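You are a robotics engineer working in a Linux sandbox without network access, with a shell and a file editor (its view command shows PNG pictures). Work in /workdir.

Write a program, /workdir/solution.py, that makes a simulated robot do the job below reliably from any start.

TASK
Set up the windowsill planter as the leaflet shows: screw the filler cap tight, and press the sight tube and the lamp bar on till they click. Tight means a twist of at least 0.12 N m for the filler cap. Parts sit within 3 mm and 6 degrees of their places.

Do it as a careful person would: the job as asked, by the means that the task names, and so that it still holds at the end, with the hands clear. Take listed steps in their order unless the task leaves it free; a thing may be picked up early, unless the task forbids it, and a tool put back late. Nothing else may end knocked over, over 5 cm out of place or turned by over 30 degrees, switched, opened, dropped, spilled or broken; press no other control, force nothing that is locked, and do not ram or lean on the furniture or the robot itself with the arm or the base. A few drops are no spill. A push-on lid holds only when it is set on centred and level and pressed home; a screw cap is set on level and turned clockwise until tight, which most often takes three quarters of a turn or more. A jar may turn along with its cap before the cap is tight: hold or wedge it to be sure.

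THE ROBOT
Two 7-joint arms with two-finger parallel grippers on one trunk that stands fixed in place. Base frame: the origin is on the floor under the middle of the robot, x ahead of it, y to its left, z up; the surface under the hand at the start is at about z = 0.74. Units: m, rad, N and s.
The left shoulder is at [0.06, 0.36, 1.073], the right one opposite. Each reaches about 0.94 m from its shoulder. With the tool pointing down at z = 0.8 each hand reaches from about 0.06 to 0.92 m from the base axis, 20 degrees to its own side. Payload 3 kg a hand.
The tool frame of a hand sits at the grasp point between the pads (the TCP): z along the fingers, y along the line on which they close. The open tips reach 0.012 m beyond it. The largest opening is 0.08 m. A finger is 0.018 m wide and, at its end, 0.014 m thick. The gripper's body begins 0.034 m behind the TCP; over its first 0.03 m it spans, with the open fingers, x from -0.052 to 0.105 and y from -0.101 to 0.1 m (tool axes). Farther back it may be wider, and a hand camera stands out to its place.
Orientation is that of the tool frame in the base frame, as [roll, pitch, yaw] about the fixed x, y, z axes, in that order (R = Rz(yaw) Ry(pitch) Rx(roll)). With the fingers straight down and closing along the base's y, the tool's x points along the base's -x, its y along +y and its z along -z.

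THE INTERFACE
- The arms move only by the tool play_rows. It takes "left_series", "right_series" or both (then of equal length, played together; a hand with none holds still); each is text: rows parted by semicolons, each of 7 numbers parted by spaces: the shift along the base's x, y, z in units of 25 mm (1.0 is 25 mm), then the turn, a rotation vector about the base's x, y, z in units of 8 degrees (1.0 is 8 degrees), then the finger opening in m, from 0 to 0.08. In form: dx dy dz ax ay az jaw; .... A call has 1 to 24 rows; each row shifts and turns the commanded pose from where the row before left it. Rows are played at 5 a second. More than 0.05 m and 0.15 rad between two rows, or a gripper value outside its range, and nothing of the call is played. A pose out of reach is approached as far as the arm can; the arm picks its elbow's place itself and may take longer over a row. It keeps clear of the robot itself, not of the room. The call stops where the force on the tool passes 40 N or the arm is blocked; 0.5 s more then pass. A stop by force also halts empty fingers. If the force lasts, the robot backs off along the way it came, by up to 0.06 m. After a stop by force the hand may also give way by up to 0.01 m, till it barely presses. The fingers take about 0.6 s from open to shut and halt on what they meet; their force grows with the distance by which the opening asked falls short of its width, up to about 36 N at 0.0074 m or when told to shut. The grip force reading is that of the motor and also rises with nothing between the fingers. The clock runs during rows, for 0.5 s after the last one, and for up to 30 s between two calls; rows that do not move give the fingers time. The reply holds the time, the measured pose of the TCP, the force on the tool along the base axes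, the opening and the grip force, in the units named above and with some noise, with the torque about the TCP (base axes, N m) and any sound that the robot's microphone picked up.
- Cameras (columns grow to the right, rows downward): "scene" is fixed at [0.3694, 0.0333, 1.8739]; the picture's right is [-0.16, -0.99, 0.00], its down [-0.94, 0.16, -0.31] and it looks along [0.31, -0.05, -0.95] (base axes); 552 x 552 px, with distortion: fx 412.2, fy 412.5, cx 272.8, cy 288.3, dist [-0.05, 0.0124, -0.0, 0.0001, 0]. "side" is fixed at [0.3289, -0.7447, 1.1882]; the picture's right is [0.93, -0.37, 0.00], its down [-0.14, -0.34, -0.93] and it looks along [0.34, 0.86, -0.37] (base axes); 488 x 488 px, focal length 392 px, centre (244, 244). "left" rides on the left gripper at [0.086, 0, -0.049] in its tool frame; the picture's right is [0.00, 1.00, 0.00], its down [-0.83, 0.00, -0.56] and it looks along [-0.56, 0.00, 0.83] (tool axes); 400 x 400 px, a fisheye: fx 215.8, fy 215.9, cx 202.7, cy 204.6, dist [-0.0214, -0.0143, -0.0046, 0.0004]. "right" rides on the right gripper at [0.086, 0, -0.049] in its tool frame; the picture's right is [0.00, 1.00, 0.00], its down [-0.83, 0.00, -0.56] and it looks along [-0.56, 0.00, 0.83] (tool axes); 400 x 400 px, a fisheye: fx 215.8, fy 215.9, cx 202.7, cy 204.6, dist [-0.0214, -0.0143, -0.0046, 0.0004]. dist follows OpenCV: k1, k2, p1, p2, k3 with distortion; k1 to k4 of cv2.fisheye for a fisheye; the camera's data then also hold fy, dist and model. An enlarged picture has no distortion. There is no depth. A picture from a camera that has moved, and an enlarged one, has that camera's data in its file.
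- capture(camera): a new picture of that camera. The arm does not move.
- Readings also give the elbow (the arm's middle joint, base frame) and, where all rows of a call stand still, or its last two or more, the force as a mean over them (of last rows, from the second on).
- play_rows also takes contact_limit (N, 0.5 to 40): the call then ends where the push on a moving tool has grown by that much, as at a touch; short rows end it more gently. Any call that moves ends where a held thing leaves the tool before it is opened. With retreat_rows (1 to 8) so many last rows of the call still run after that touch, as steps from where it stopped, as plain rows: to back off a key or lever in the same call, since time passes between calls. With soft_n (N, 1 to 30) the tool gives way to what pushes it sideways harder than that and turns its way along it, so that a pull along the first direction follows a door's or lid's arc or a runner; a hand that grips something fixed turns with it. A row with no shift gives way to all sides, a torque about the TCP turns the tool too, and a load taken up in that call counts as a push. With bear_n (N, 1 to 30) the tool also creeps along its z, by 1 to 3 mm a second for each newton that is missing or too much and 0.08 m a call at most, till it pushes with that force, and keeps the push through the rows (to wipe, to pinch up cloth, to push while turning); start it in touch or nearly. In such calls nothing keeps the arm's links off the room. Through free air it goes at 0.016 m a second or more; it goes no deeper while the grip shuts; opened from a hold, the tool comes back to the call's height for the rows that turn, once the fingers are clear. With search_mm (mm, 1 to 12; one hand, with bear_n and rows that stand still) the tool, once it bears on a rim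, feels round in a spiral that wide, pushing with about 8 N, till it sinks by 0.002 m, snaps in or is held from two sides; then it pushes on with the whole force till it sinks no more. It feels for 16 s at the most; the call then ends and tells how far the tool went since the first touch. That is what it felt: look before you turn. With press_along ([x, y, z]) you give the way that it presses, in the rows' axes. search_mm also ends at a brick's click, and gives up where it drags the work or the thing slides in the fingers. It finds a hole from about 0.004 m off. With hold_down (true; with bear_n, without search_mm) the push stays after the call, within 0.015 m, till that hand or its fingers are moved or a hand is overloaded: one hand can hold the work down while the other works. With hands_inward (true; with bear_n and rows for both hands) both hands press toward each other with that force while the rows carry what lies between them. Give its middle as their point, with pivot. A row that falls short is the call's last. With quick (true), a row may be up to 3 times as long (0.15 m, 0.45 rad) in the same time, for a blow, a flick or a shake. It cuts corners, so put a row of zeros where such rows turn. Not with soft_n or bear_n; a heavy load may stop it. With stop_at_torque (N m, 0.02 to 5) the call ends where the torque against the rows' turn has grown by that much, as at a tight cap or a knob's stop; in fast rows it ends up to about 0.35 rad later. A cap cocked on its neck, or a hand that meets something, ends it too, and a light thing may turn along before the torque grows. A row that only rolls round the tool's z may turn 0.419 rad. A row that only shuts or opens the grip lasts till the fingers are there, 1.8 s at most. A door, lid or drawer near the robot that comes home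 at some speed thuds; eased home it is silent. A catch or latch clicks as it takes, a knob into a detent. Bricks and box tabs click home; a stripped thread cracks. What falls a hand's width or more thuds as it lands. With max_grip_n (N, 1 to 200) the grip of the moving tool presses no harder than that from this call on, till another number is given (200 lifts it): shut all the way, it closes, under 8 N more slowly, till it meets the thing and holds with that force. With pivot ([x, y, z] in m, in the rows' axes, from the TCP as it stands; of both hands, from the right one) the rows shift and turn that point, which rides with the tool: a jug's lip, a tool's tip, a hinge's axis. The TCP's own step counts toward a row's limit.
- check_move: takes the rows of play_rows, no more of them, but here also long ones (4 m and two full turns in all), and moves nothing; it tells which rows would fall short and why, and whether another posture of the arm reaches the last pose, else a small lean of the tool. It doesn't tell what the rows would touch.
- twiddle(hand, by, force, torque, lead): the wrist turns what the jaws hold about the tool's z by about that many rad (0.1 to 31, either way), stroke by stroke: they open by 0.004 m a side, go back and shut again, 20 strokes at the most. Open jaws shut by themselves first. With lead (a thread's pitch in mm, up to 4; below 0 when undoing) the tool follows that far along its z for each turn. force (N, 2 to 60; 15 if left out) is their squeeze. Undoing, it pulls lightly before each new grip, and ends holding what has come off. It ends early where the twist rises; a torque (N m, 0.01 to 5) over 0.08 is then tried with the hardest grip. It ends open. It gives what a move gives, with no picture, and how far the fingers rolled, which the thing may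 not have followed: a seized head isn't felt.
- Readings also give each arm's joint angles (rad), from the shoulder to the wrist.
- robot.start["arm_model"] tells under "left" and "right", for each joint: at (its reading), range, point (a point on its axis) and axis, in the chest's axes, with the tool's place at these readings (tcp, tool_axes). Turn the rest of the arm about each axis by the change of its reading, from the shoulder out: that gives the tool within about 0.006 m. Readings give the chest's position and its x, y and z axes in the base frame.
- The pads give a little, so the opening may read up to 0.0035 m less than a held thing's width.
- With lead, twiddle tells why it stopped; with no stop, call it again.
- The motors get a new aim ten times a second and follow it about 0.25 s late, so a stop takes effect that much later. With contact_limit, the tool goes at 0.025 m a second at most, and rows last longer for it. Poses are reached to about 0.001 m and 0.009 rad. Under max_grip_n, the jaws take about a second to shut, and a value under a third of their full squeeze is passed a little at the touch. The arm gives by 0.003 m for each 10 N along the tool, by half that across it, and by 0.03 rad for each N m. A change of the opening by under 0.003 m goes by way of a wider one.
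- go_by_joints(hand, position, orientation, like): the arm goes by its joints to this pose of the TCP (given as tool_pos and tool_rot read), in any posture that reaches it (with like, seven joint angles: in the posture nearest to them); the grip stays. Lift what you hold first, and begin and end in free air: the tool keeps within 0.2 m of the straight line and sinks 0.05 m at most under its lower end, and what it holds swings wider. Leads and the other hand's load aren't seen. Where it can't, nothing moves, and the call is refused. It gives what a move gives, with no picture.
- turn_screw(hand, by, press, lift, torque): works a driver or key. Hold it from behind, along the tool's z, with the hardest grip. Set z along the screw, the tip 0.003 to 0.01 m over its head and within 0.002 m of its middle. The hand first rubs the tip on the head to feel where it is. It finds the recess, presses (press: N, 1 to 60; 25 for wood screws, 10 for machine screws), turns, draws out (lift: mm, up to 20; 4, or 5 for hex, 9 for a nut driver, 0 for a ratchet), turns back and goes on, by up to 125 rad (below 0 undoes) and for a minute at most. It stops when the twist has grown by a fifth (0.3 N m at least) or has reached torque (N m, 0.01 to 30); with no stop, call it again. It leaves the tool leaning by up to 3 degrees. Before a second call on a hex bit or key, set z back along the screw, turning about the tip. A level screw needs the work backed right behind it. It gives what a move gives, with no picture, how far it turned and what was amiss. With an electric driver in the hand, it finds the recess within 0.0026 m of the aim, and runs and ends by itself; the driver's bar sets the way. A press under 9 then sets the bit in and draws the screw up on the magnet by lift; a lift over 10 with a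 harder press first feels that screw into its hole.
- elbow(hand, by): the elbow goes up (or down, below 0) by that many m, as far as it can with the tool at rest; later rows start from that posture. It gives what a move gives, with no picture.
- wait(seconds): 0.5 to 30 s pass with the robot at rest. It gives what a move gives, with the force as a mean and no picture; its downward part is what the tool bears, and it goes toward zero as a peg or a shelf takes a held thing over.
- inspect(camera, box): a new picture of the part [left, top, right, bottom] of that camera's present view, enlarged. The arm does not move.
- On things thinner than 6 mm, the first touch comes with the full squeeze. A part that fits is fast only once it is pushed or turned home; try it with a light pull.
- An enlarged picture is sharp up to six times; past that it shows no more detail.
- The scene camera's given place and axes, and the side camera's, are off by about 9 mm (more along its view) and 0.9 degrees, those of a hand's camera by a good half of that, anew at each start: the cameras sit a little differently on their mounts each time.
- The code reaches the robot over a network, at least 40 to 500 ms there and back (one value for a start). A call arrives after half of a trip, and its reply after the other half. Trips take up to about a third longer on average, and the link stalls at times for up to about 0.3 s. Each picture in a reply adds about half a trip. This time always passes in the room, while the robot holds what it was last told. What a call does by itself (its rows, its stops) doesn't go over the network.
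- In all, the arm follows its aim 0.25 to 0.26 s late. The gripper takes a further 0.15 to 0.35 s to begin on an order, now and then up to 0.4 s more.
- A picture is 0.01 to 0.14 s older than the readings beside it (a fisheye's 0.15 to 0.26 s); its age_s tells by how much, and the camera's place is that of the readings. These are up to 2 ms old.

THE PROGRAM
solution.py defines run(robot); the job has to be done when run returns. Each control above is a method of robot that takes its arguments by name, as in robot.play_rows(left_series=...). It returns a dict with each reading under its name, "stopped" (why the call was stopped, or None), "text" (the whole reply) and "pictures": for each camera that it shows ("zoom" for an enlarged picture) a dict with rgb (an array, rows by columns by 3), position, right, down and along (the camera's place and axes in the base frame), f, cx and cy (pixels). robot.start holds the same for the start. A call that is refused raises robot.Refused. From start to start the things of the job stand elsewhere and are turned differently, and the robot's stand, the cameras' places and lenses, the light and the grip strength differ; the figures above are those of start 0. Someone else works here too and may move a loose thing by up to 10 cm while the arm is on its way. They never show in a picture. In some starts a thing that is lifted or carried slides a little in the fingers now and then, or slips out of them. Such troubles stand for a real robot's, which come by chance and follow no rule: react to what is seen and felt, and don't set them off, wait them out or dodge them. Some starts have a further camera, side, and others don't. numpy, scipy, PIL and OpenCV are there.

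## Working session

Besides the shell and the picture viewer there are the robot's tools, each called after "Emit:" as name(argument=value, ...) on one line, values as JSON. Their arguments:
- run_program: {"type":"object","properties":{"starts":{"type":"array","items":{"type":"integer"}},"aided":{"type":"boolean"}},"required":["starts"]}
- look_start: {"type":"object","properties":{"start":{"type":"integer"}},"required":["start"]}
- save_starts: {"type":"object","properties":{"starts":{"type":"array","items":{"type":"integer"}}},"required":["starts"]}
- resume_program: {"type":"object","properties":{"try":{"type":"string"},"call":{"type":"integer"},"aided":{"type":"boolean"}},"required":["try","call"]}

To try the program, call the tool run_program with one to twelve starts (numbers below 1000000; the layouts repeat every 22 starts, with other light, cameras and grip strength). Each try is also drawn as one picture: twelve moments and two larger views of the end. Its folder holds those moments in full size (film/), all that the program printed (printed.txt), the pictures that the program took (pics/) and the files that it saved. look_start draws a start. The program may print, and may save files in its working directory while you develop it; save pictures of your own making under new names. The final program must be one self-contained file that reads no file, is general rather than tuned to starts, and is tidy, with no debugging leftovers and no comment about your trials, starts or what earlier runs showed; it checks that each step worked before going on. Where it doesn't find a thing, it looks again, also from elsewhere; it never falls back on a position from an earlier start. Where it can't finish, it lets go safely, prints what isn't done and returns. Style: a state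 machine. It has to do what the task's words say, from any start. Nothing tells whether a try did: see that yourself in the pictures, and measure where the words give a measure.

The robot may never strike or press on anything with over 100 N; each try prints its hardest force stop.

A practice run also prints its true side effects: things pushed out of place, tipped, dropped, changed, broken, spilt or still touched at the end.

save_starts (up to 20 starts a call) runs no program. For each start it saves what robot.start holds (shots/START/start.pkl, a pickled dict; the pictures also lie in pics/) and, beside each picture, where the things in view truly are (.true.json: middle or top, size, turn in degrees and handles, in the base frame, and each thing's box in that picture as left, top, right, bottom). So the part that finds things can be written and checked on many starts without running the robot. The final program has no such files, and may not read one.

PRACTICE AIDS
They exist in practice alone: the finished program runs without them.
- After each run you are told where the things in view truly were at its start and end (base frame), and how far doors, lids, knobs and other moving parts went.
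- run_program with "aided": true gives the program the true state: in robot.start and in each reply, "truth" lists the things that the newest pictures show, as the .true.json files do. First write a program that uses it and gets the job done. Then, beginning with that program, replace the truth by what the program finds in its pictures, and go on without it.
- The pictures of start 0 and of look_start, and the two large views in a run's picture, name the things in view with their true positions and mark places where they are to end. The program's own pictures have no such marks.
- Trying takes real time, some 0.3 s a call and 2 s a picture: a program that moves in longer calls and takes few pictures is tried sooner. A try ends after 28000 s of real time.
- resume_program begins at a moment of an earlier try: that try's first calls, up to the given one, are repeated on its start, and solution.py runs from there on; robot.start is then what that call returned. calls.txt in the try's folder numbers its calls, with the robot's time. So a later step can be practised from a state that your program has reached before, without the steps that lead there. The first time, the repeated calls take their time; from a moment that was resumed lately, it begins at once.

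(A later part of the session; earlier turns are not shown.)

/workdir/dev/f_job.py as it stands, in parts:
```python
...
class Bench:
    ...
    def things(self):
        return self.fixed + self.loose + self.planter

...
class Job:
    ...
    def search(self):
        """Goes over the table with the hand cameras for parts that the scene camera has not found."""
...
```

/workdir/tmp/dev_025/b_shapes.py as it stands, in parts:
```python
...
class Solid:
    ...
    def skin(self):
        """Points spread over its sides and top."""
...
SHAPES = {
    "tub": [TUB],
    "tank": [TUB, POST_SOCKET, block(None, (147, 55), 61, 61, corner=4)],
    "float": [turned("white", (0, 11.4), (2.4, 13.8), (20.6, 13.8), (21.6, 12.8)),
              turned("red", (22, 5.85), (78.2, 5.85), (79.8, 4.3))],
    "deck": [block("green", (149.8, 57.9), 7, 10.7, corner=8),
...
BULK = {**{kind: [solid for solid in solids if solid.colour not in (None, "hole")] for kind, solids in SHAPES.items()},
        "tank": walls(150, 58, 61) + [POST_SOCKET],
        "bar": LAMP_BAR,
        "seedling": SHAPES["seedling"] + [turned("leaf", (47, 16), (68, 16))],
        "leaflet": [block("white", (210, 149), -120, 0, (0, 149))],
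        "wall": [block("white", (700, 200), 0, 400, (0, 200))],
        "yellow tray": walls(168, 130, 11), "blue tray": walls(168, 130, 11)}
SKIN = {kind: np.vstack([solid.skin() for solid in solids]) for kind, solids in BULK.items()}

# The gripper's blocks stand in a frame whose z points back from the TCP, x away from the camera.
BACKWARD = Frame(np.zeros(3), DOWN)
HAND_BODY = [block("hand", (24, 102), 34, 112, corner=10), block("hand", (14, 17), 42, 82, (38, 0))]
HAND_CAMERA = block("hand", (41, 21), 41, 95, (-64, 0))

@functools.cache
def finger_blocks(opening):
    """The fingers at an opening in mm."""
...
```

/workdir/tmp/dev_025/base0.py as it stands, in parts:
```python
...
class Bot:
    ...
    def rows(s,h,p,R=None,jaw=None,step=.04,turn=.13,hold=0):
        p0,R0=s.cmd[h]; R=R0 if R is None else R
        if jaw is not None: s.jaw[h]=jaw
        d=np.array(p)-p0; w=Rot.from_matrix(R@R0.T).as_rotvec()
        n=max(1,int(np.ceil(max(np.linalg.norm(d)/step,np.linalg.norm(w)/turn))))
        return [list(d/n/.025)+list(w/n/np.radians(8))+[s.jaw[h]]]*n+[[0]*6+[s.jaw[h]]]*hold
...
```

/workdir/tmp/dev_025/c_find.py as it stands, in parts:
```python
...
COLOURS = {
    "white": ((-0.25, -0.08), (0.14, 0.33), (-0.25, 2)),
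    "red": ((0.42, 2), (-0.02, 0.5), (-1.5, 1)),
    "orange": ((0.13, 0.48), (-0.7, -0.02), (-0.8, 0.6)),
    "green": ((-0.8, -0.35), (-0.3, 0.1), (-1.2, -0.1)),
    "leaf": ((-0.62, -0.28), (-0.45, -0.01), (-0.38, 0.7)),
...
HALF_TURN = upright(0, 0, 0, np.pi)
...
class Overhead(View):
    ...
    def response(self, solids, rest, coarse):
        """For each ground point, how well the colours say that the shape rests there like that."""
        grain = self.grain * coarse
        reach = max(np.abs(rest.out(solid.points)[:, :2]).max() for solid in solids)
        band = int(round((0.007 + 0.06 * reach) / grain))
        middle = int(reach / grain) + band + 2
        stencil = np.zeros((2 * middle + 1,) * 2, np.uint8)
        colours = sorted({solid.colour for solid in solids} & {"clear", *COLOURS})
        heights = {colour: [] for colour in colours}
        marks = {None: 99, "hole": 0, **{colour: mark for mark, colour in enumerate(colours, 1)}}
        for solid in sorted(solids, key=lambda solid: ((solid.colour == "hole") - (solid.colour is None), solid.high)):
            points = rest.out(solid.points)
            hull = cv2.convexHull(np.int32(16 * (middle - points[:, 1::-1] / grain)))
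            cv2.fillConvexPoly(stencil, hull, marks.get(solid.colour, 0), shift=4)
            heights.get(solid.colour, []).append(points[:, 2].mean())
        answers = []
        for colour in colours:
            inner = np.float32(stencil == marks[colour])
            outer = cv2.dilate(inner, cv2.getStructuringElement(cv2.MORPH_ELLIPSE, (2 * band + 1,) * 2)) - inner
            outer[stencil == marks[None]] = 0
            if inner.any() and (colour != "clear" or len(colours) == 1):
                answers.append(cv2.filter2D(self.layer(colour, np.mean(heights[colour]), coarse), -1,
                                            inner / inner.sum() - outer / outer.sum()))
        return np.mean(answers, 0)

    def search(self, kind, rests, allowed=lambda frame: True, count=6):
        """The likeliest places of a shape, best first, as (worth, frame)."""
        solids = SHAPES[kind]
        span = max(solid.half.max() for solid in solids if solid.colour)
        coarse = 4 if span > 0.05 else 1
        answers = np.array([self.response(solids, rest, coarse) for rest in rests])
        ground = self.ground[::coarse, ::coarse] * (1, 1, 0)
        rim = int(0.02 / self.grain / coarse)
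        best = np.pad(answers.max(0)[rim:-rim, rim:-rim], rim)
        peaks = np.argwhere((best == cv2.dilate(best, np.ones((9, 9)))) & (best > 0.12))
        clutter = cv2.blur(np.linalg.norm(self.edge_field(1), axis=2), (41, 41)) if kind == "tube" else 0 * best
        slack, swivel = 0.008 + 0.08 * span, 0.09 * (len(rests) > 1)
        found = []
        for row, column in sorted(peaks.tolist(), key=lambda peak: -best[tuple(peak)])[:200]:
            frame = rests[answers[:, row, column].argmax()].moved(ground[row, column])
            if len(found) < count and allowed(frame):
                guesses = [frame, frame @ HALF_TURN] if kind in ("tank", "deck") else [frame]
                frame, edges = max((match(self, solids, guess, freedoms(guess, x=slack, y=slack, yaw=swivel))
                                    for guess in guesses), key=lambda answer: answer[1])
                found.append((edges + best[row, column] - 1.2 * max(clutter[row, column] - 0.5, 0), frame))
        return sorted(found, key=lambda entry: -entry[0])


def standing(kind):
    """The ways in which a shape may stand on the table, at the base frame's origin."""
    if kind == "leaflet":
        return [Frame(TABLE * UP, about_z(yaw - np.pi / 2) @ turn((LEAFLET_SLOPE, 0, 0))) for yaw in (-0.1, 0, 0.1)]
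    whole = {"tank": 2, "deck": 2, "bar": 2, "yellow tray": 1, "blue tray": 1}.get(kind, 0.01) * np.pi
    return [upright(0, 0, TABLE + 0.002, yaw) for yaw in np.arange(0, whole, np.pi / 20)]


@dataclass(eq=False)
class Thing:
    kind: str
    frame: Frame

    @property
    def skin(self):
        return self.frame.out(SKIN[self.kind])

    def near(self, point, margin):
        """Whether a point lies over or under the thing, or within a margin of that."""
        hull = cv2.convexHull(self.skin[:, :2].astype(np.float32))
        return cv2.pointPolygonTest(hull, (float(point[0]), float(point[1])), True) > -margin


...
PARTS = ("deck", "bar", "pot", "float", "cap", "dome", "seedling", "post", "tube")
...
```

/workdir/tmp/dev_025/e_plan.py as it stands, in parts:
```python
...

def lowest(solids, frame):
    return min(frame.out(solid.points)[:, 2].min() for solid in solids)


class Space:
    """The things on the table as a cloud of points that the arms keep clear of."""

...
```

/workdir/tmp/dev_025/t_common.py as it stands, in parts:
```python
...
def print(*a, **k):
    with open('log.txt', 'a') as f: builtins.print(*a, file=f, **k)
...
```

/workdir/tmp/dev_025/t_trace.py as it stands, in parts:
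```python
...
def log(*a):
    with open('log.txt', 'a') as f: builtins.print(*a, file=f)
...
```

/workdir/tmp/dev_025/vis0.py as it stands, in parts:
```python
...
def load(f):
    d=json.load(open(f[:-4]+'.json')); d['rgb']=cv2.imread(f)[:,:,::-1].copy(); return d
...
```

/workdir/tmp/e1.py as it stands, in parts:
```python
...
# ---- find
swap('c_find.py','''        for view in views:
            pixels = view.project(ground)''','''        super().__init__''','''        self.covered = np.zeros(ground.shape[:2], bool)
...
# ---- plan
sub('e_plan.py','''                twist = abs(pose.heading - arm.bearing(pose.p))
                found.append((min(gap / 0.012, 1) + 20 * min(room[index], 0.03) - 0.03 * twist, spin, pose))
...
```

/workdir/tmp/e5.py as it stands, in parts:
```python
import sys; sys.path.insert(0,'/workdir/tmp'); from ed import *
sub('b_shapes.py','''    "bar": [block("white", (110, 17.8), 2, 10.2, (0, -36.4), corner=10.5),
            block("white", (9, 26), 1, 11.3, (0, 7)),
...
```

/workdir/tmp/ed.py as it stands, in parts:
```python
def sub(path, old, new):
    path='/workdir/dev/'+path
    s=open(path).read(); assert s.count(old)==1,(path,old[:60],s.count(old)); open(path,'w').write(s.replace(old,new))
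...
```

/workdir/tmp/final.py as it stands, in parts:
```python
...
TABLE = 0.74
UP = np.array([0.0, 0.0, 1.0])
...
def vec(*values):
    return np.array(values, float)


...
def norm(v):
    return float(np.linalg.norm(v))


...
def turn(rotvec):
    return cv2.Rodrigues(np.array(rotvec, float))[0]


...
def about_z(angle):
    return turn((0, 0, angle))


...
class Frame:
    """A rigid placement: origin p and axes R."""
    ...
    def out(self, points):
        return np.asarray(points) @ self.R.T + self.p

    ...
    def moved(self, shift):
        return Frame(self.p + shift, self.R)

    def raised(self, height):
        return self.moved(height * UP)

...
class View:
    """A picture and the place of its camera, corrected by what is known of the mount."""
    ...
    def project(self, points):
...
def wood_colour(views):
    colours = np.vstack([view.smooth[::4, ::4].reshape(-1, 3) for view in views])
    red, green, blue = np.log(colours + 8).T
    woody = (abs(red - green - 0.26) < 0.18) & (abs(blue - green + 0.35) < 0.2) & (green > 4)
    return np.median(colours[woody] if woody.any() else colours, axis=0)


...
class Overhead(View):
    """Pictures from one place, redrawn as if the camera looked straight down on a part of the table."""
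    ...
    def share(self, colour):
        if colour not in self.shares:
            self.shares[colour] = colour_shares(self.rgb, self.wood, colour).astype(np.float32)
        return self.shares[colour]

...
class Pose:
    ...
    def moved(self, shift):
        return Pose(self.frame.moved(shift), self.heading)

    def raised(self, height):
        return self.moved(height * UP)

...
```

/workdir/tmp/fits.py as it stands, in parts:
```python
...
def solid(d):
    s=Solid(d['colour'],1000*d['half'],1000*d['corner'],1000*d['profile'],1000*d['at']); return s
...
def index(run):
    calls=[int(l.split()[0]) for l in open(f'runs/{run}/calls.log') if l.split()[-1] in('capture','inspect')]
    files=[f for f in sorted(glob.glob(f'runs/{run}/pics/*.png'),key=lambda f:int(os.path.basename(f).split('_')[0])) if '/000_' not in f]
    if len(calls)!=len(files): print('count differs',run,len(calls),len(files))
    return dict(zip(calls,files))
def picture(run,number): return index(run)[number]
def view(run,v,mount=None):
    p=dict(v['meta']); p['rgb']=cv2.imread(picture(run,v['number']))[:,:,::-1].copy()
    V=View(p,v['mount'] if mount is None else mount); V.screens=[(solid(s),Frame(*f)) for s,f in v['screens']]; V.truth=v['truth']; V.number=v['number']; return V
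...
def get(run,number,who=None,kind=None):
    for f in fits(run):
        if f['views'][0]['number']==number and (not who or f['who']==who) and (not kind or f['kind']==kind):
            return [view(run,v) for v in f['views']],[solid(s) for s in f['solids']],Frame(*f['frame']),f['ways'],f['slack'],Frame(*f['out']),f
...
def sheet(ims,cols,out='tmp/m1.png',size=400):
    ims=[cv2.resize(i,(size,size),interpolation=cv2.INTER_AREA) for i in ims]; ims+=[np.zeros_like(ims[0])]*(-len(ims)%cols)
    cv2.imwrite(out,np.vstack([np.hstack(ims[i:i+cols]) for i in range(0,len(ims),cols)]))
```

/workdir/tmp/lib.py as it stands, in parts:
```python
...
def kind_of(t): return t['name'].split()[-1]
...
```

```bash
cd /workdir; for s in 66 67 79 82; do echo == $s; grep -E "DROPPED" runs/026_start$s/log.txt | awk '{printf "%s:%s/%s ", $2,$4,$6}'; echo; grep -E "^REST" runs/026_start$s/log.txt | awk '{t=0; for(i=1;i<=NF;i++) if($i=="tilt") t=$(i+1); if (t>2) print}' | cut -c6-90; grep -E "failed|skip" runs/026_start$s/log.txt | cut -c1-120; done; cd tmp; python3 - <<'E'
from fits import *
ims=[]
for s in (66,67,79,82):
    run=f'026_start{s}'; R=pickle.load(open(f'runs/{run}/records.pkl','rb')); n=[r for r in R if r['tag']=='truth'][0]['last']
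    V=[View(load(picture(run,k))) for k in range(n-7,n)]
    o=Overhead(V,wood_colour(V[1:4]),(0.3,-0.42),(1.0,0.58),0.001); ims.append(o.rgb[:,:,::-1].astype(np.uint8))
cv2.imwrite('tmp/m1.png',np.vstack([np.hstack(ims[:2]),np.hstack(ims[2:])]))
E
```

```text
== 66
post:2/19 cap:10/21 tube:13/15 pot:0/14 pot:15/17 pot:16/22 seedling:15/28 seedling:0/24 seedling:4/12 dome:0/23 dome:2/20 dome:8/15 
dome [0.6 0.  0.8] tilt 90 foot [0.729, 0.805]
seedling [0.8 0.  0.8] tilt 87 foot [0.737, 0.773]
pot [0.7 0.1 0.8] tilt 74 foot [0.787, 0.862]
post [ 0.9 -0.2  0.8] tilt 100 foot [0.738, 0.788]
tube [0.7 0.3 0.8] tilt 180 foot [0.74, 0.79]
cap [0.8 0.2 0.7] tilt 180 foot [0.74, 0.756]
skip bar
== 67
post:9/19 float:11/18 cap:14/16 tube:13/16 pot:5/13 pot:9/15 pot:9/18 seedling:2/14 seedling:0/20 seedling:13/22 dome:14/20 dome:15/19 dome:2/15 deck:23/25 bar:9/45 
float [0.7 0.3 0.8] tilt 103 foot [0.738, 0.793]
pot [0.7 0.2 0.8] tilt 79 foot [0.73, 0.802]
seedling [ 0.5 -0.   0.8] tilt 87 foot [0.731, 0.779]
dome [0.6 0.1 0.8] tilt 90 foot [0.729, 0.805]
pot [0.7 0.2 0.8] tilt 79 foot [0.736, 0.796]
pot [0.7 0.3 0.8] tilt 79 foot [0.725, 0.798]
dome [0.6 0.2 0.8] tilt 56 foot [0.744, 0.827]
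post [ 0.8 -0.1  0.8] tilt 90 foot [0.752, 0.768]
tube [0.6 0.1 0.8] tilt 90 foot [0.741, 0.779]
bar [ 0.7 -0.2  0.8] tilt 8 foot [0.74, 0.792]
== 79
post:14/19 cap:8/21 tube:17/26 pot:8/15 pot:0/16 pot:1/19 seedling:9/16 seedling:0/18 seedling:0/15 dome:4/21 dome:1/17 dome:0/16 bar:4/23 
pot [0.5 0.1 0.8] tilt 79 foot [0.733, 0.789]
post [ 0.8 -0.1  0.7] tilt 90 foot [0.74, 0.756]
tube [0.6 0.1 0.8] tilt 27 foot [0.743, 0.805]
cap [0.7 0.1 0.7] tilt 180 foot [0.74, 0.756]
== 82
post:0/19 float:7/20 cap:0/16 tube:0/15 pot:0/17 pot:11/15 pot:21/24 seedling:13/20 seedling:0/21 seedling:9/22 dome:1/15 deck:8/24 bar:12/23 
float [0.4 0.5 0.8] tilt 97 foot [0.728, 0.774]
deck [0.6 0.3 0.8] tilt 11 foot [0.739, 0.822]
seedling [ 0.5 -0.   0.8] tilt 87 foot [0.734, 0.775]
pot [0.7 0.3 0.8] tilt 10 foot [0.742, 0.793]
dome [0.6 0.1 0.8] tilt 124 foot [0.724, 0.814]
tube [0.8 0.1 0.8] tilt 90 foot [0.737, 0.773]
bar [ 0.7 -0.2  0.8] tilt 179 foot [0.743, 0.765]
drop failed dome stopped in row 17 (right hand): the force on the tool passed its limit at 40 N (the readings are from a
drop failed dome stopped in row 6 (right hand): the force on the tool passed its limit at 50 N (the readings are from af
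```

View /workdir/tmp/m1.png

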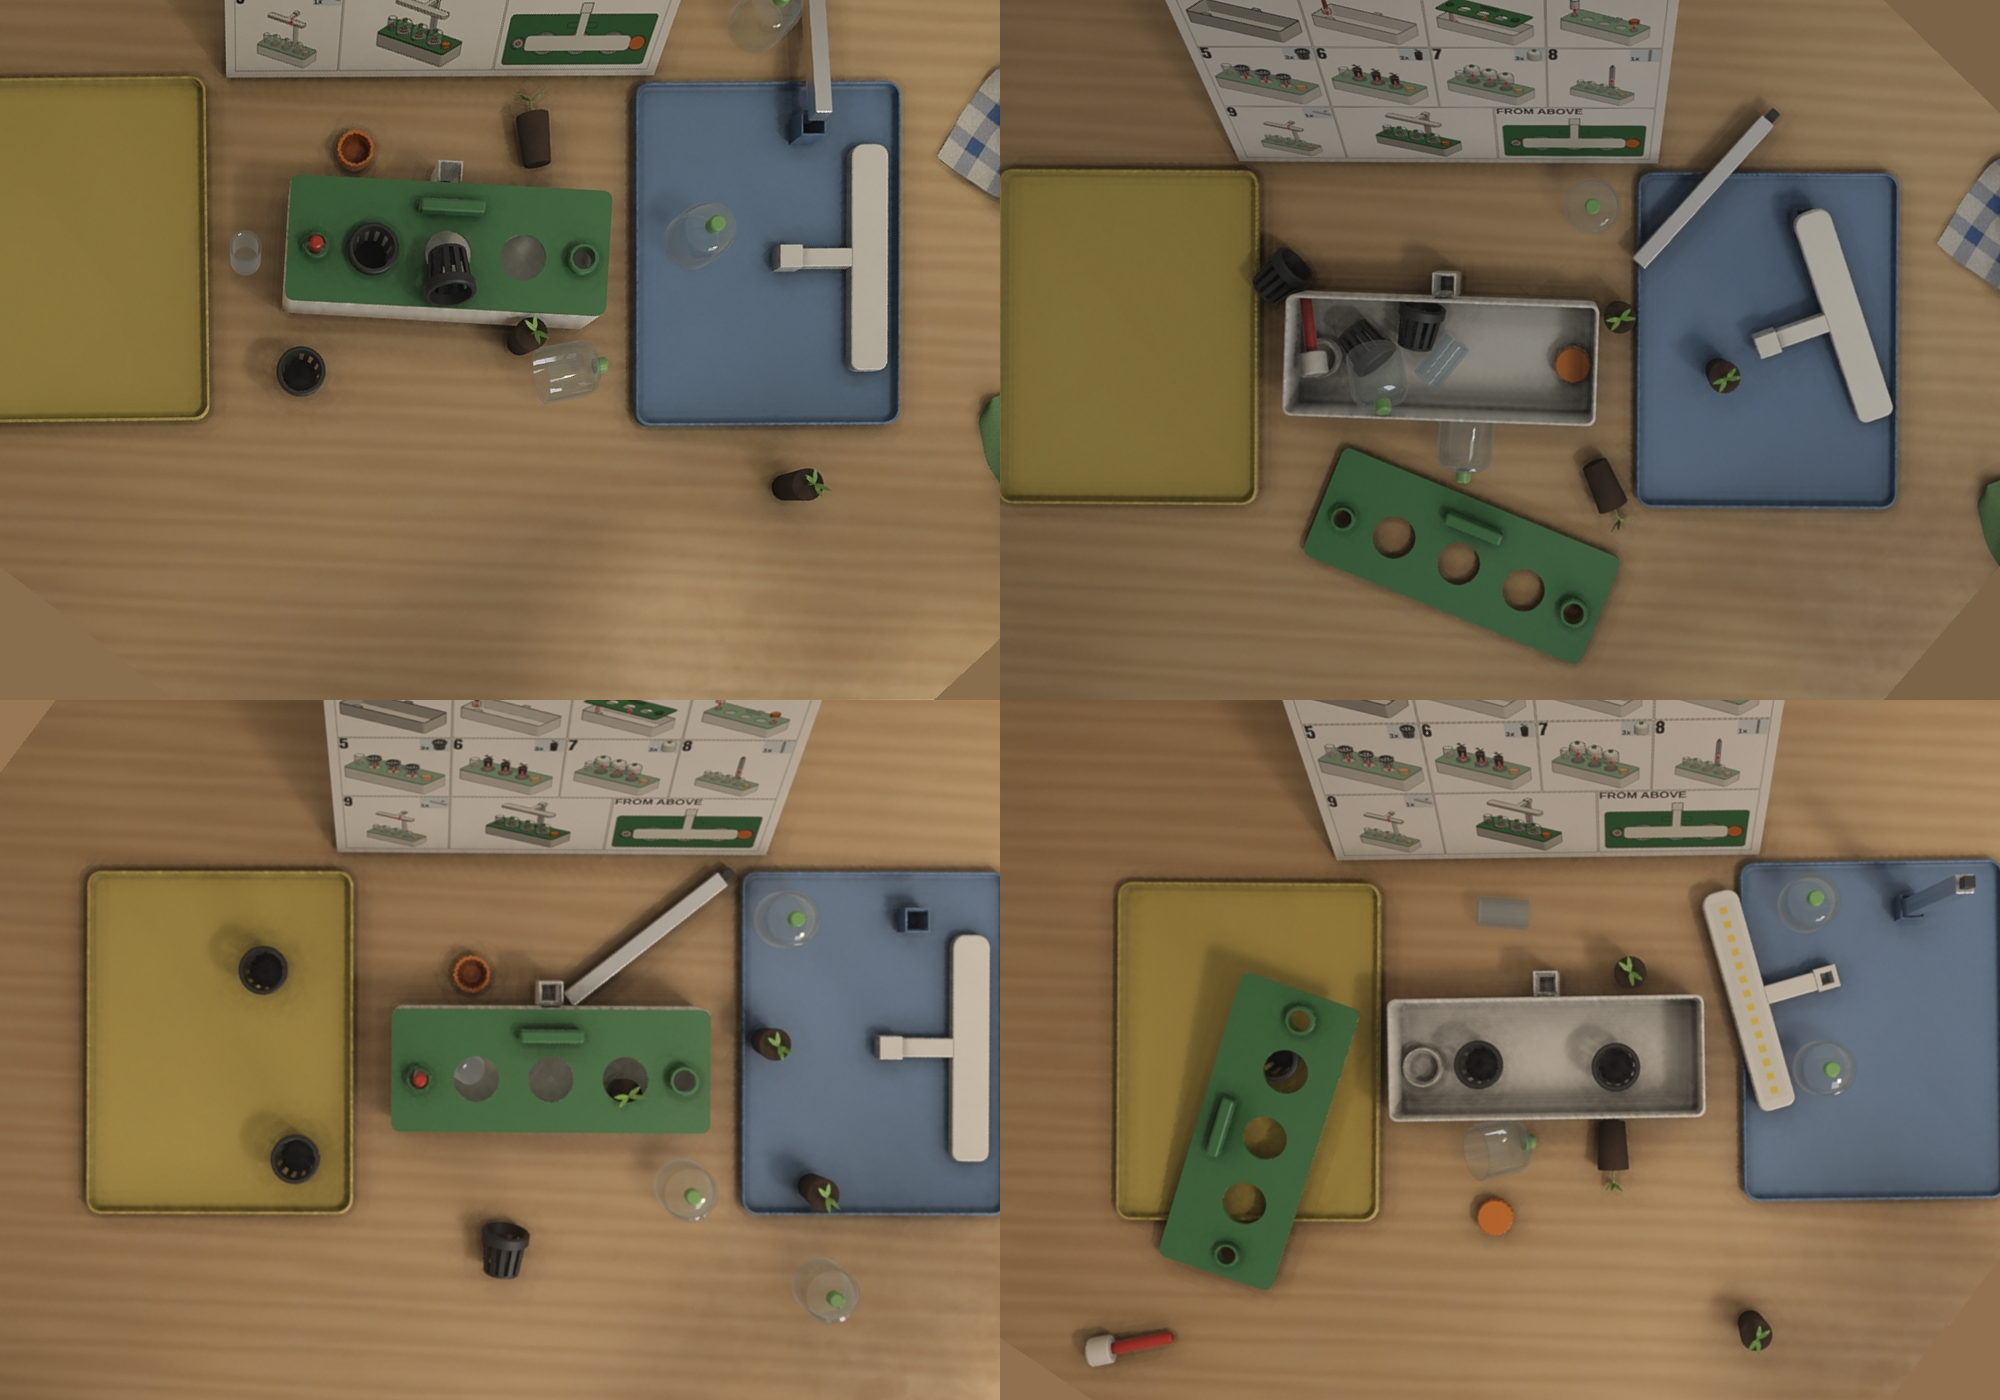

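```bash
cd /workdir; python3 - <<'E'
import glob,re,os
from collections import Counter
tot=Counter()
for d in sorted(glob.glob('runs/02[1-5]_start*')):
    if not os.path.exists(d+'/calls.log'): continue
    seq=None
    for l in open(d+'/calls.log'):
        m=re.search(r'^(\d+) ([\d.]+) real \S+ (\S+) [lr] rows.* w ([\d.]+)',l)
        if not m: continue
        n,t,who,w=int(m.group(1)),float(m.group(2)),m.group(3),float(m.group(4))
        if who.startswith('set_jaw'):
            if seq and len(seq)>2:
                ws=[s[2] for s in seq]; key=round(ws[0]); tot[key]+=1
                ch=[(seq[i][0],'%.0fs'%(seq[i][1]-seq[0][1]),seq[i][3].split('<')[2],ws[i-1],ws[i]) for i in range(1,len(ws)) if abs(ws[i]-ws[i-1])>(0.75 if i==1 else 0.45)]
                if ch and ws[0]>5: print(d[5:],ws[0],ch[:3])
            seq=[(n,t,w,who)] if 'pick' in who else None
        elif seq: seq.append((n,t,w,who))
print(sorted(tot.items()))
E
```

```text
024_start51 11.6 [(81, '2s', 'pick', 11.6, 14.0), (82, '3s', 'travel', 14.0, 0.1)]
024_start51 35.0 [(146, '7s', 'travel', 35.0, 34.2)]
024_start51 46.0 [(331, '7s', 'travel', 46.0, 45.3)]
024_start55 46.0 [(318, '7s', 'travel', 46.0, 45.5)]
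025_start68 11.7 [(130, '29s', 'travel', 11.7, 0.0)]
025_start72 15.9 [(441, '2s', 'pick', 15.9, 14.9)]
025_start74 11.8 [(79, '8s', 'travel', 11.8, 0.2)]
[(11, 22), (12, 31), (13, 5), (14, 40), (15, 6), (16, 14), (21, 12), (22, 31), (29, 29), (30, 37), (34, 11), (35, 8), (45, 7), (46, 44)]
```

```bash
cd /workdir; for d in runs/024_start* runs/025_start*; do echo -n "${d:5}: "; grep "held moved" $d/log.txt | python3 -c "
import sys,re
o=[]
for l in sys.stdin:
    m=re.search(r'\[([^\]]*)\] turn ([\d.]+) w ([\d.]+) err \[([^\]]*)\]',l)
    if not m: continue
    v=[float(x) for x in m.group(1).split()]; e=[float(x) for x in m.group(4).split()]
    o.append('%.0f'%(v[2]+e[2])+('(w%.0f)'%float(m.group(3)) if abs(v[2]+e[2])>2.5 else ''))
print(' '.join(o[:17]))"; done; grep -h "w 1[12]\.[0-9]" runs/025_start66/calls.log | sed -n '14,24p' | cut -c1-150
```

```text
024_start44: 
024_start48: 
024_start49: 
024_start51: 
024_start53: 
024_start55: 
024_start58: 
024_start59: 
024_start60: 
024_start61: 
024_start64: 
024_start65: 
025_start66: -1 -0 1 -1 0 0 0 -1 0 0 0 -1 -0 0 1 0 0
025_start67: -0 -1 1 -0 0 0 0 1 0 -2 0 0 0 1 -0 0 -2
025_start68: -0 -0
025_start69: -1 -1 1
025_start72: 0 -0 1 -0 1 1 -1 -1 0 0 0 -0 5(w14) 20(w15) 14(w15) 9(w15)
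025_start74: -1
025_start76: 0 -0 -0 -1 0 -0 1 -0 0 0 1 0 1 -1 0
025_start78: -1 -1 0 0 0 0 0 -1 -0 0 -0 5(w13) 1 0 -0 0 4(w22)
025_start79: -0 -0 2 -0 -0 -0 0 -0 0 -0 -0 0 0 -0 1 0 0
025_start80: -1 0 -1 -1 0 -0 0 -1 -0 0 4(w14) -0 0 -1 1
025_start82: -0 -1 -0 -1 -0 -0 0 -0 -1 0 -0 0 0 0 -1 1
025_start83: -0 -1 0 -0 -0 -1 -0 0 0 -1 0 -1 -0 -1 0 -0 1
83 190.8 real 5.4 go<sink<_sunk<lower l rows 13 [745.8 134.7 819.3] h -1.64 F [-0.2 -0.3  1.1] M [-0.11, -0.07, -0.02] w 11.8 stopped in row 13 (left 
```

```bash
cd /workdir; python3 - <<'E'
import sys; sys.path.insert(0,'/workdir/tmp')
from ed import *
sub('e_plan.py','''def lowest(solids, frame):
    return min(frame.out(solid.points)[:, 2].min() for solid in solids)


''','')
sub('b_shapes.py','''SKIN = {kind: np.vstack([solid.skin() for solid in solids]) for kind, solids in BULK.items()}
''','''SKIN = {kind: np.vstack([solid.skin() for solid in solids]) for kind, solids in BULK.items()}
MIDDLE = {kind: UP * max(solid.high for solid in solids) / 2 for kind, solids in SHAPES.items()}
# How far the parts that can topple are tilted when they lie on their sides.
LYING = {"float": 1.69, "tube": 1.57, "pot": 1.38, "seedling": 1.52, "dome": 1.57, "post": 1.57}
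''')
sub('b_shapes.py','''@functools.cache
def finger_blocks''','''def lowest(solids, frame):
    return min(frame.out(solid.points)[:, 2].min() for solid in solids)


@functools.cache
def finger_blocks''')
sub('c_find.py','''        colours = sorted({solid.colour for solid in solids} & {"clear", *COLOURS})
''','''        colours = sorted({solid.colour for solid in solids} & {"clear", *COLOURS} - {"metal" * (rest.tilt < 1)})
''')
sub('c_find.py','''    "red": ((0.42''','''    "metal": ((-0.3, -0.08), (0.14, 0.42), (-0.4, 2)),
    "red": ((0.42''')
sub('c_find.py','''@dataclass(eq=False)
class Thing:''','''def resting(kind, axes, spot=np.zeros(3)):
    """The frame with these axes in which a part rests on the table with its middle over a spot."""
    frame = Frame((spot - axes @ MIDDLE[kind]) * (1, 1, 0), axes)
    return frame.raised(TABLE + 0.001 - lowest(BULK[kind], frame))


def fallen(kind):
    """The further ways in which a part may rest after a fall: on its side or, if it is flat, on other things."""
    if kind in LYING:
        yaws = np.arange(0, 2 * np.pi, np.pi / (30 if kind == "post" else 12))
        return [resting(kind, about_z(yaw) @ turn((0, LYING[kind], 0))) for yaw in yaws]
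    return [rest.raised(0.06) for rest in standing(kind)]


@dataclass(eq=False)
class Thing:''')
sub('c_find.py','''    def near(self, point, margin):''','''    @property
    def middle(self):
        return self.frame.out(MIDDLE[self.kind])

    def near(self, point, margin):''')
E
cat > tmp/t_f1.py <<'E'
from fits import *
def records(run): return pickle.load(open(f'runs/{run}/records.pkl','rb'))
def scene(run,last=None):
    if last is None:
        R=records(run); tr=[r for r in R if r['tag']=='truth'][0]; last=tr['last']; truth=tr['truth']; drift=[r for r in R if r['tag']=='state'][0]['drift']
    else:
        drift=vec(*map(float,re.findall(r'drift \[([^\]]*)\]',open(f'runs/{run}/log.txt').read())[-1].split()))/1000; truth=None
    V=[]
    for k in range(last-7,last):
        d=load(picture(run,k)); d['position']=vec(*d['position'])+drift; V.append(View(d))
    return Overhead(V,wood_colour(V[1:4]),(0.24,-0.62),(1.15,0.78)),truth
import re
CASES=[('026_start66',None),('026_start67',None),('026_start79',None),('026_start82',None),('025_start69',217),('025_start72',480),('025_start74',90),('025_start68',141)]
if __name__=='__main__':
  for run,last in CASES:
    if run=='025_start72': last=[n for n in index(run) if n>466][6]+1
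    o,truth=scene(run,last); print('==',run)
    kinds={'025_start69':['tube'],'025_start72':['post'],'025_start74':['deck'],'025_start68':['deck']}.get(run,PARTS)
    for kind in kinds:
        T=[t for t in truth or [] if kind_of(t)==kind]; s='%-8s'%kind; t0=time.time()
        for name,rests in (('S',standing(kind)),('F',fallen(kind))):
            s+=' |'+name
            for w,f in o.search(kind,rests,count=8)[:4]:
                if w<0.8: continue
                m=Thing(kind,f).middle; t=min(T,key=lambda t:norm((m-t['centre'])[:2])) if T else None
                d=norm((m-t['centre'])[:2]) if t else 1
                s+=' %.2f'%w+('(t%d %dmm)'%(t['tilt'],1000*d) if d<0.035 else '(%.2f,%.2f)'%tuple(m[:2]))
        print(s,'%.0fs'%(time.time()-t0))
E
cd tmp; OMP_NUM_THREADS=1 timeout 570 python3 t_f1.py
```

```text
== 026_start66
deck     |S 1.36(t0 21mm) 0.99(0.73,0.19) 0.87(0.72,0.06) |F 1.60(t0 0mm) 0.97(0.71,0.21) 0.90(0.71,0.08) 4s
bar      |S 1.74(t0 6mm) 1.32(0.71,-0.33) 1.28(0.95,-0.58) 0.97(1.10,-0.58) |F 1.63(t0 29mm) 1.24(0.69,-0.29) 1.03(0.93,-0.53) 0.81(0.96,0.29) 3s
pot      |S 1.88(t0 2mm) 1.83(t0 8mm) 1.23(0.82,0.05) 1.09(t74 29mm) |F 1.50(t74 19mm) 1.35(t0 0mm) 1.30(t0 13mm) 1.09(0.83,0.05) 4s
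float    |S 0.87(t0 11mm) |F 0.88(0.71,-0.23) 8s
cap      |S 1.28(t180 3mm) 1.10(t180 6mm) 1.08(t180 6mm) |F 1.32(t180 25mm) 1.04(t180 20mm) 0s
dome     |S 1.49(t0 5mm) 1.41(t0 4mm) 1.00(0.45,-0.48) 0.98(0.45,-0.47) |F 1.07(t0 20mm) 1.03(t0 11mm) 1.02(t0 27mm) 0.98(0.99,-0.19) 4s
seedling |S 1.58(t0 2mm) 1.34(t0 1mm) 1.02(t87 9mm) 0.97(t87 20mm) |F 1.74(t87 7mm) 1.33(t0 4mm) 1.16(0.68,0.13) 1.15(0.72,0.20) 4s
post     |S 1.03(0.67,0.05) 0.93(0.96,0.25) |F 1.28(t100 13mm) 0.93(0.77,-0.45) 0.90(0.76,-0.47) 21s
tube     |S 1.08(1.14,0.17) 0.92(0.91,0.33) 0.81(0.61,0.01) |F 1.16(0.57,-0.27) 1.11(0.93,0.33) 0.95(0.89,-0.47) 0.88(0.91,0.23) 4s
== 026_start67
deck     |S 1.66(t0 2mm) 1.05(0.48,0.18) 0.97(0.43,0.06) |F 1.43(t0 21mm) 0.93(0.49,0.17) 0.87(0.45,0.05) 3s
bar      |S 1.74(t8 2mm) 1.24(0.70,-0.30) |F 1.58(t8 11mm) 1.13(0.72,-0.28) 3s
pot      |S 1.18(0.53,-0.02) 1.14(t79 6mm) 1.01(t79 8mm) 0.99(t79 4mm) |F 1.52(t79 4mm) 1.45(t79 0mm) 1.30(t79 1mm) 1.06(0.53,-0.02) 4s
float    |S 0.80(0.67,-0.18) |F 1.23(t103 1mm) 1.01(0.67,-0.21) 7s
cap      |S 1.73(t0 1mm) |F 1.59(t0 10mm) 0s
dome     |S 1.43(t0 0mm) 0.99(t56 14mm) 0.91(0.38,0.01) |F 1.21(t56 5mm) 1.11(t56 17mm) 1.10(0.60,0.17) 0.99(t56 12mm) 4s
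seedling |S 1.40(t0 1mm) 1.19(t87 8mm) 1.18(t87 27mm) 1.12(0.61,0.00) |F 1.72(t87 12mm) 1.33(0.68,0.16) 1.28(0.61,0.26) 1.06(0.62,0.01) 4s
post     |S 1.26(0.73,0.12) 1.23(0.66,-0.11) 1.11(0.71,-0.02) 0.97(0.87,-0.15) |F 1.76(t90 1mm) 1.21(0.78,-0.09) 1.04(0.71,0.09) 0.99(0.71,0.06) 21s
tube     |S 1.10(0.72,-0.42) 0.97(0.57,0.13) 0.93(0.62,0.20) 0.92(0.68,0.03) |F 1.23(0.57,0.13) 1.14(0.61,0.05) 1.13(t90 33mm) 1.13(0.69,0.11) 4s
== 026_start79
deck     |S 1.49(t0 4mm) 1.03(0.64,0.10) 0.97(0.64,-0.04) |F 1.70(t0 1mm) 1.01(0.64,0.11) 0.94(0.64,-0.03) 4s
bar      |S 1.79(t0 6mm) 1.33(0.66,-0.42) |F 1.75(t0 14mm) 1.29(0.67,-0.40) 3s
pot      |S 1.85(t0 7mm) 1.82(t0 7mm) 1.39(0.63,-0.04) 1.39(0.63,-0.04) |F 1.69(t79 4mm) 1.32(t0 8mm) 1.23(t0 7mm) 0.97(0.63,-0.04) 3s
float    |S 1.08(t0 4mm) |F 7s
cap      |S 1.37(t180 5mm) 1.16(t180 6mm) |F 1.46(t180 6mm) 0s
dome     |S 1.42(t0 2mm) 1.42(t0 5mm) 1.40(t0 2mm) 1.07(0.40,-0.57) |F 0.97(t0 21mm) 0.96(t0 10mm) 0.95(t0 18mm) 0.95(t0 9mm) 4s
seedling |S 1.32(t0 2mm) 1.31(t0 4mm) 1.30(0.74,0.31) 1.28(0.74,0.31) |F 1.37(0.46,0.09) 1.19(0.74,0.32) 1.17(t0 2mm) 1.13(0.56,0.28) 4s
post     |S 1.18(0.72,0.05) 1.07(0.94,0.14) 1.06(0.65,-0.07) 0.95(0.55,-0.19) |F 1.56(t90 2mm) 1.38(t90 12mm) 1.06(1.05,0.37) 0.90(0.70,-0.55) 20s
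tube     |S 1.61(t27 7mm) 1.10(0.72,-0.53) 0.99(0.53,-0.38) 0.96(0.53,-0.17) |F 1.24(0.52,-0.38) 1.16(0.81,-0.39) 1.07(0.54,-0.18) 1.00(t27 13mm) 4s
== 026_start82
deck     |S 1.69(t11 8mm) 1.04(0.63,0.30) 0.94(0.50,0.35) |F 1.43(t11 13mm) 0.99(0.64,0.29) 0.86(0.51,0.33) 4s
bar      |S 1.65(t179 2mm) 1.11(0.61,0.74) 1.08(0.69,-0.13) 0.85(0.64,0.08) |F 1.51(t179 6mm) 1.03(0.70,-0.11) 0.88(0.64,0.07) 0.86(0.65,0.00) 2s
pot      |S 1.91(t0 2mm) 1.90(t0 1mm) 1.19(0.56,-0.02) 1.03(t10 23mm) |F 1.39(t0 0mm) 1.36(0.56,-0.02) 1.26(t0 3mm) 4s
float    |S |F 1.63(t97 8mm) 0.87(t97 25mm) 7s
cap      |S 1.79(t0 3mm) |F 1.78(t0 12mm) 0s
dome     |S 1.37(t0 3mm) 1.36(t0 1mm) 1.36(t0 2mm) 0.82(0.38,-0.15) |F 0.93(t0 19mm) 0.92(t0 25mm) 0.88(t0 28mm) 0.88(t0 9mm) 4s
seedling |S 1.47(0.64,0.29) 1.45(t0 3mm) 1.29(0.64,0.10) 1.29(0.64,-0.03) |F 1.74(t87 10mm) 1.08(0.63,-0.03) 1.07(0.64,0.10) 1.00(t0 3mm) 4s
post     |S 1.38(0.71,0.03) 1.35(t0 4mm) 1.02(0.72,-0.03) 0.95(0.92,0.14) |F 1.06(1.04,0.42) 1.03(0.70,-0.01) 0.82(0.77,-0.46) 21s
tube     |S 1.20(0.68,0.17) 1.06(0.73,-0.52) 0.96(0.67,0.13) 0.92(0.68,0.08) |F 1.69(t90 2mm) 1.39(0.68,0.16) 1.11(0.60,0.05) 1.10(0.68,0.14) 4s
== 025_start69
tube     |S 1.38(0.63,0.12) 1.08(0.63,-0.02) 1.08(0.72,-0.52) 1.01(0.53,-0.38) |F 1.62(0.46,0.12) 1.17(0.53,-0.19) 1.17(1.07,0.04) 1.09(0.52,-0.37) 4s
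== 025_start72
post     |S 1.24(0.78,0.07) 0.96(0.99,-0.25) 0.96(0.70,0.14) 0.91(0.75,-0.45) |F 1.67(0.93,-0.31) 1.14(1.09,0.49) 0.86(0.76,-0.58) 0.84(1.09,0.50) 22s
== 025_start74
deck     |S 1.64(0.45,0.14) 1.01(0.46,0.21) 0.97(0.44,0.07) |F 1.58(0.44,0.14) 0.98(0.43,0.07) 0.97(0.44,0.21) 3s
== 025_start68
deck     |S 1.64(0.67,0.08) 1.10(0.67,0.15) 0.99(0.67,0.01) |F 1.72(0.65,0.09) 1.02(0.65,0.16) 0.94(0.65,0.02) 4s
```

```bash
cd /workdir/tmp; cat > t_f2.py <<'E'
from t_f1 import *
ims=[]
for run,last in CASES[:4]:
    o,truth=scene(run,last)
    for t in truth:
        if kind_of(t)=='dome' and t['tilt']>60:
            u=o.project(vec(*t['centre'])[None])[0].astype(int); sl=np.s_[u[1]-45:u[1]+45,u[0]-45:u[0]+45]
            ims+=[o.rgb[sl][:,:,::-1].astype(np.uint8)]+[np.repeat((255*np.clip(o.share(c)[sl],0,1)).astype(np.uint8)[...,None],3,2) for c in ('leaf','clear')]
            for r in records(run):
                if isinstance(r['tag'],tuple) and r['tag'][0]=='zoom':
                    v=view(run,r); 
                    if norm(v.project(vec(*t['centre'])[None])[0]-v.size/2)<60: ims.append(v.rgb[:,:,::-1].astype(np.uint8)); break
            ims+=[np.zeros_like(ims[0])]*(-len(ims)%4)
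ims=[cv2.resize(i,(300,300),interpolation=cv2.INTER_CUBIC) for i in ims]
sheet(ims,4,size=300)
E
OMP_NUM_THREADS=1 timeout 570 python3 t_f2.py
```

```text
(no output)
```

View /workdir/tmp/m1.png

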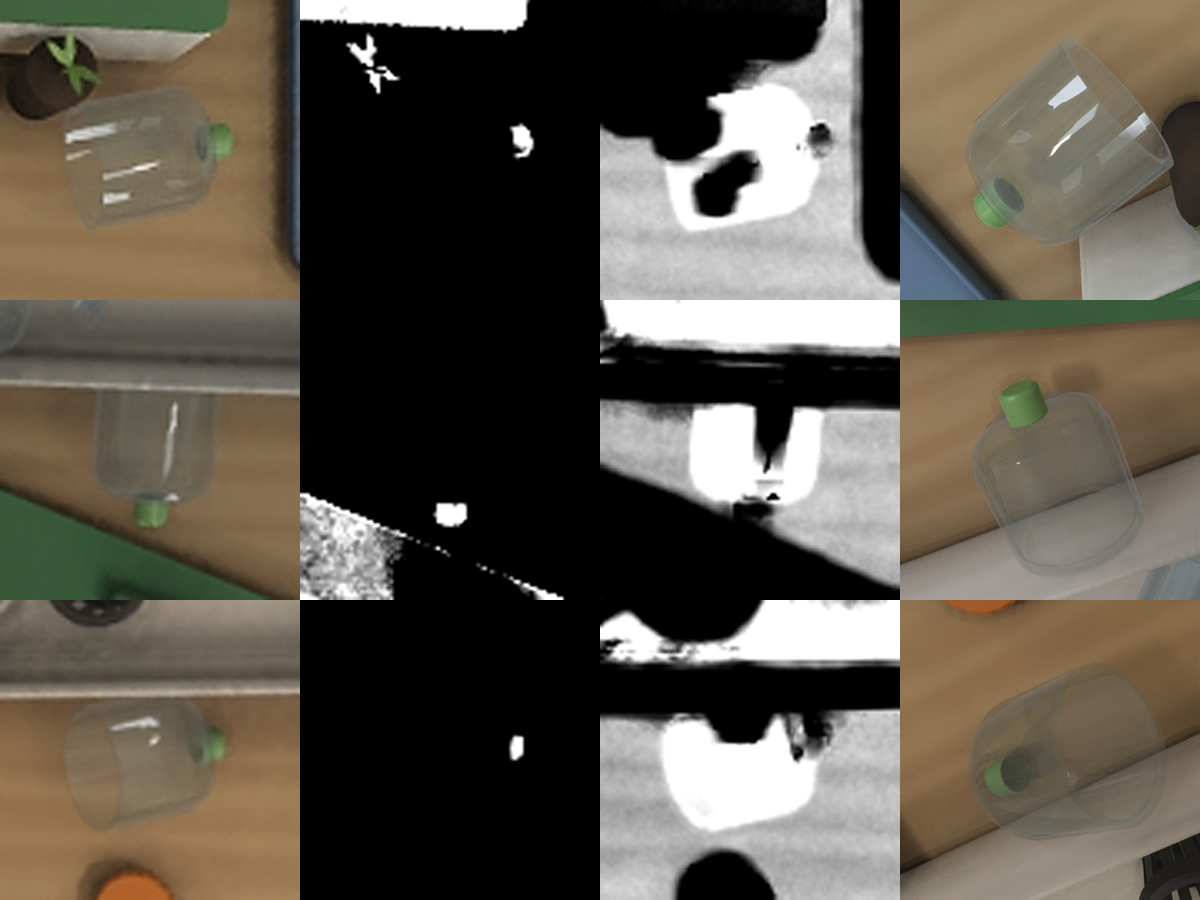

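```bash
cd /workdir; python3 - <<'E'
import sys; sys.path.insert(0,'/workdir/tmp')
from ed import *
sub('b_shapes.py','''MIDDLE = {kind: UP * max(solid.high for solid in solids) / 2 for kind, solids in SHAPES.items()}
''','''# The point of each shape that is found by its colour: the middle, but of a dome the knob.
MIDDLE = {kind: UP * max(solid.high for solid in solids) * (0.9 if kind == "dome" else 0.5)
          for kind, solids in SHAPES.items()}
''')
sub('c_find.py','''            frame = rests[answers[:, row, column].argmax()].moved(ground[row, column])
            if len(found) < count and allowed(frame):
                guesses = [frame, frame @ HALF_TURN] if kind in ("tank", "deck") else [frame]
''','''            frame = rests[answers[:, row, column].argmax()].moved(ground[row, column])
            if len(found) < count and allowed(ground[row, column]):
                guesses = [frame, frame @ HALF_TURN] if kind in ("tank", "deck") else [frame]
                if kind == "dome":
                    guesses = [rest.moved(ground[row, column]) for rest in rests]
''')
sub('c_find.py','allowed=lambda frame: True, count=6','allowed=lambda spot: True, count=6')
E
cd tmp; sed -i "s/.get(run,PARTS)/.get(run,sys.argv[1:] or PARTS)/; s/for run,last in CASES:/for run,last in CASES[:4]:/" t_f1.py; OMP_NUM_THREADS=1 timeout 570 python3 t_f1.py dome
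```

```text
== 026_start66
dome     |S 1.49(t0 5mm) 1.41(t0 4mm) 1.00(0.45,-0.48) 0.98(0.45,-0.47) |F 1.39(0.97,-0.20) 1.19(0.45,-0.50) 1.12(t0 30mm) 1.09(0.54,-0.52) 8s
== 026_start67
dome     |S 1.43(t0 0mm) 0.99(t56 14mm) 0.91(0.38,0.01) |F 1.28(t56 19mm) 1.14(t90 23mm) 1.02(t0 18mm) 0.94(0.52,-0.45) 8s
== 026_start79
dome     |S 1.42(t0 2mm) 1.42(t0 5mm) 1.40(t0 2mm) 1.07(0.40,-0.57) |F 1.08(t0 24mm) 1.07(0.53,-0.55) 1.07(t0 14mm) 1.05(0.39,-0.60) 7s
== 026_start82
dome     |S 1.37(t0 3mm) 1.36(t0 1mm) 1.36(t0 2mm) 0.82(0.38,-0.15) |F 1.00(t0 7mm) 0.92(t0 5mm) 0.85(0.73,-0.05) 0.81(0.37,-0.17) 8s
```

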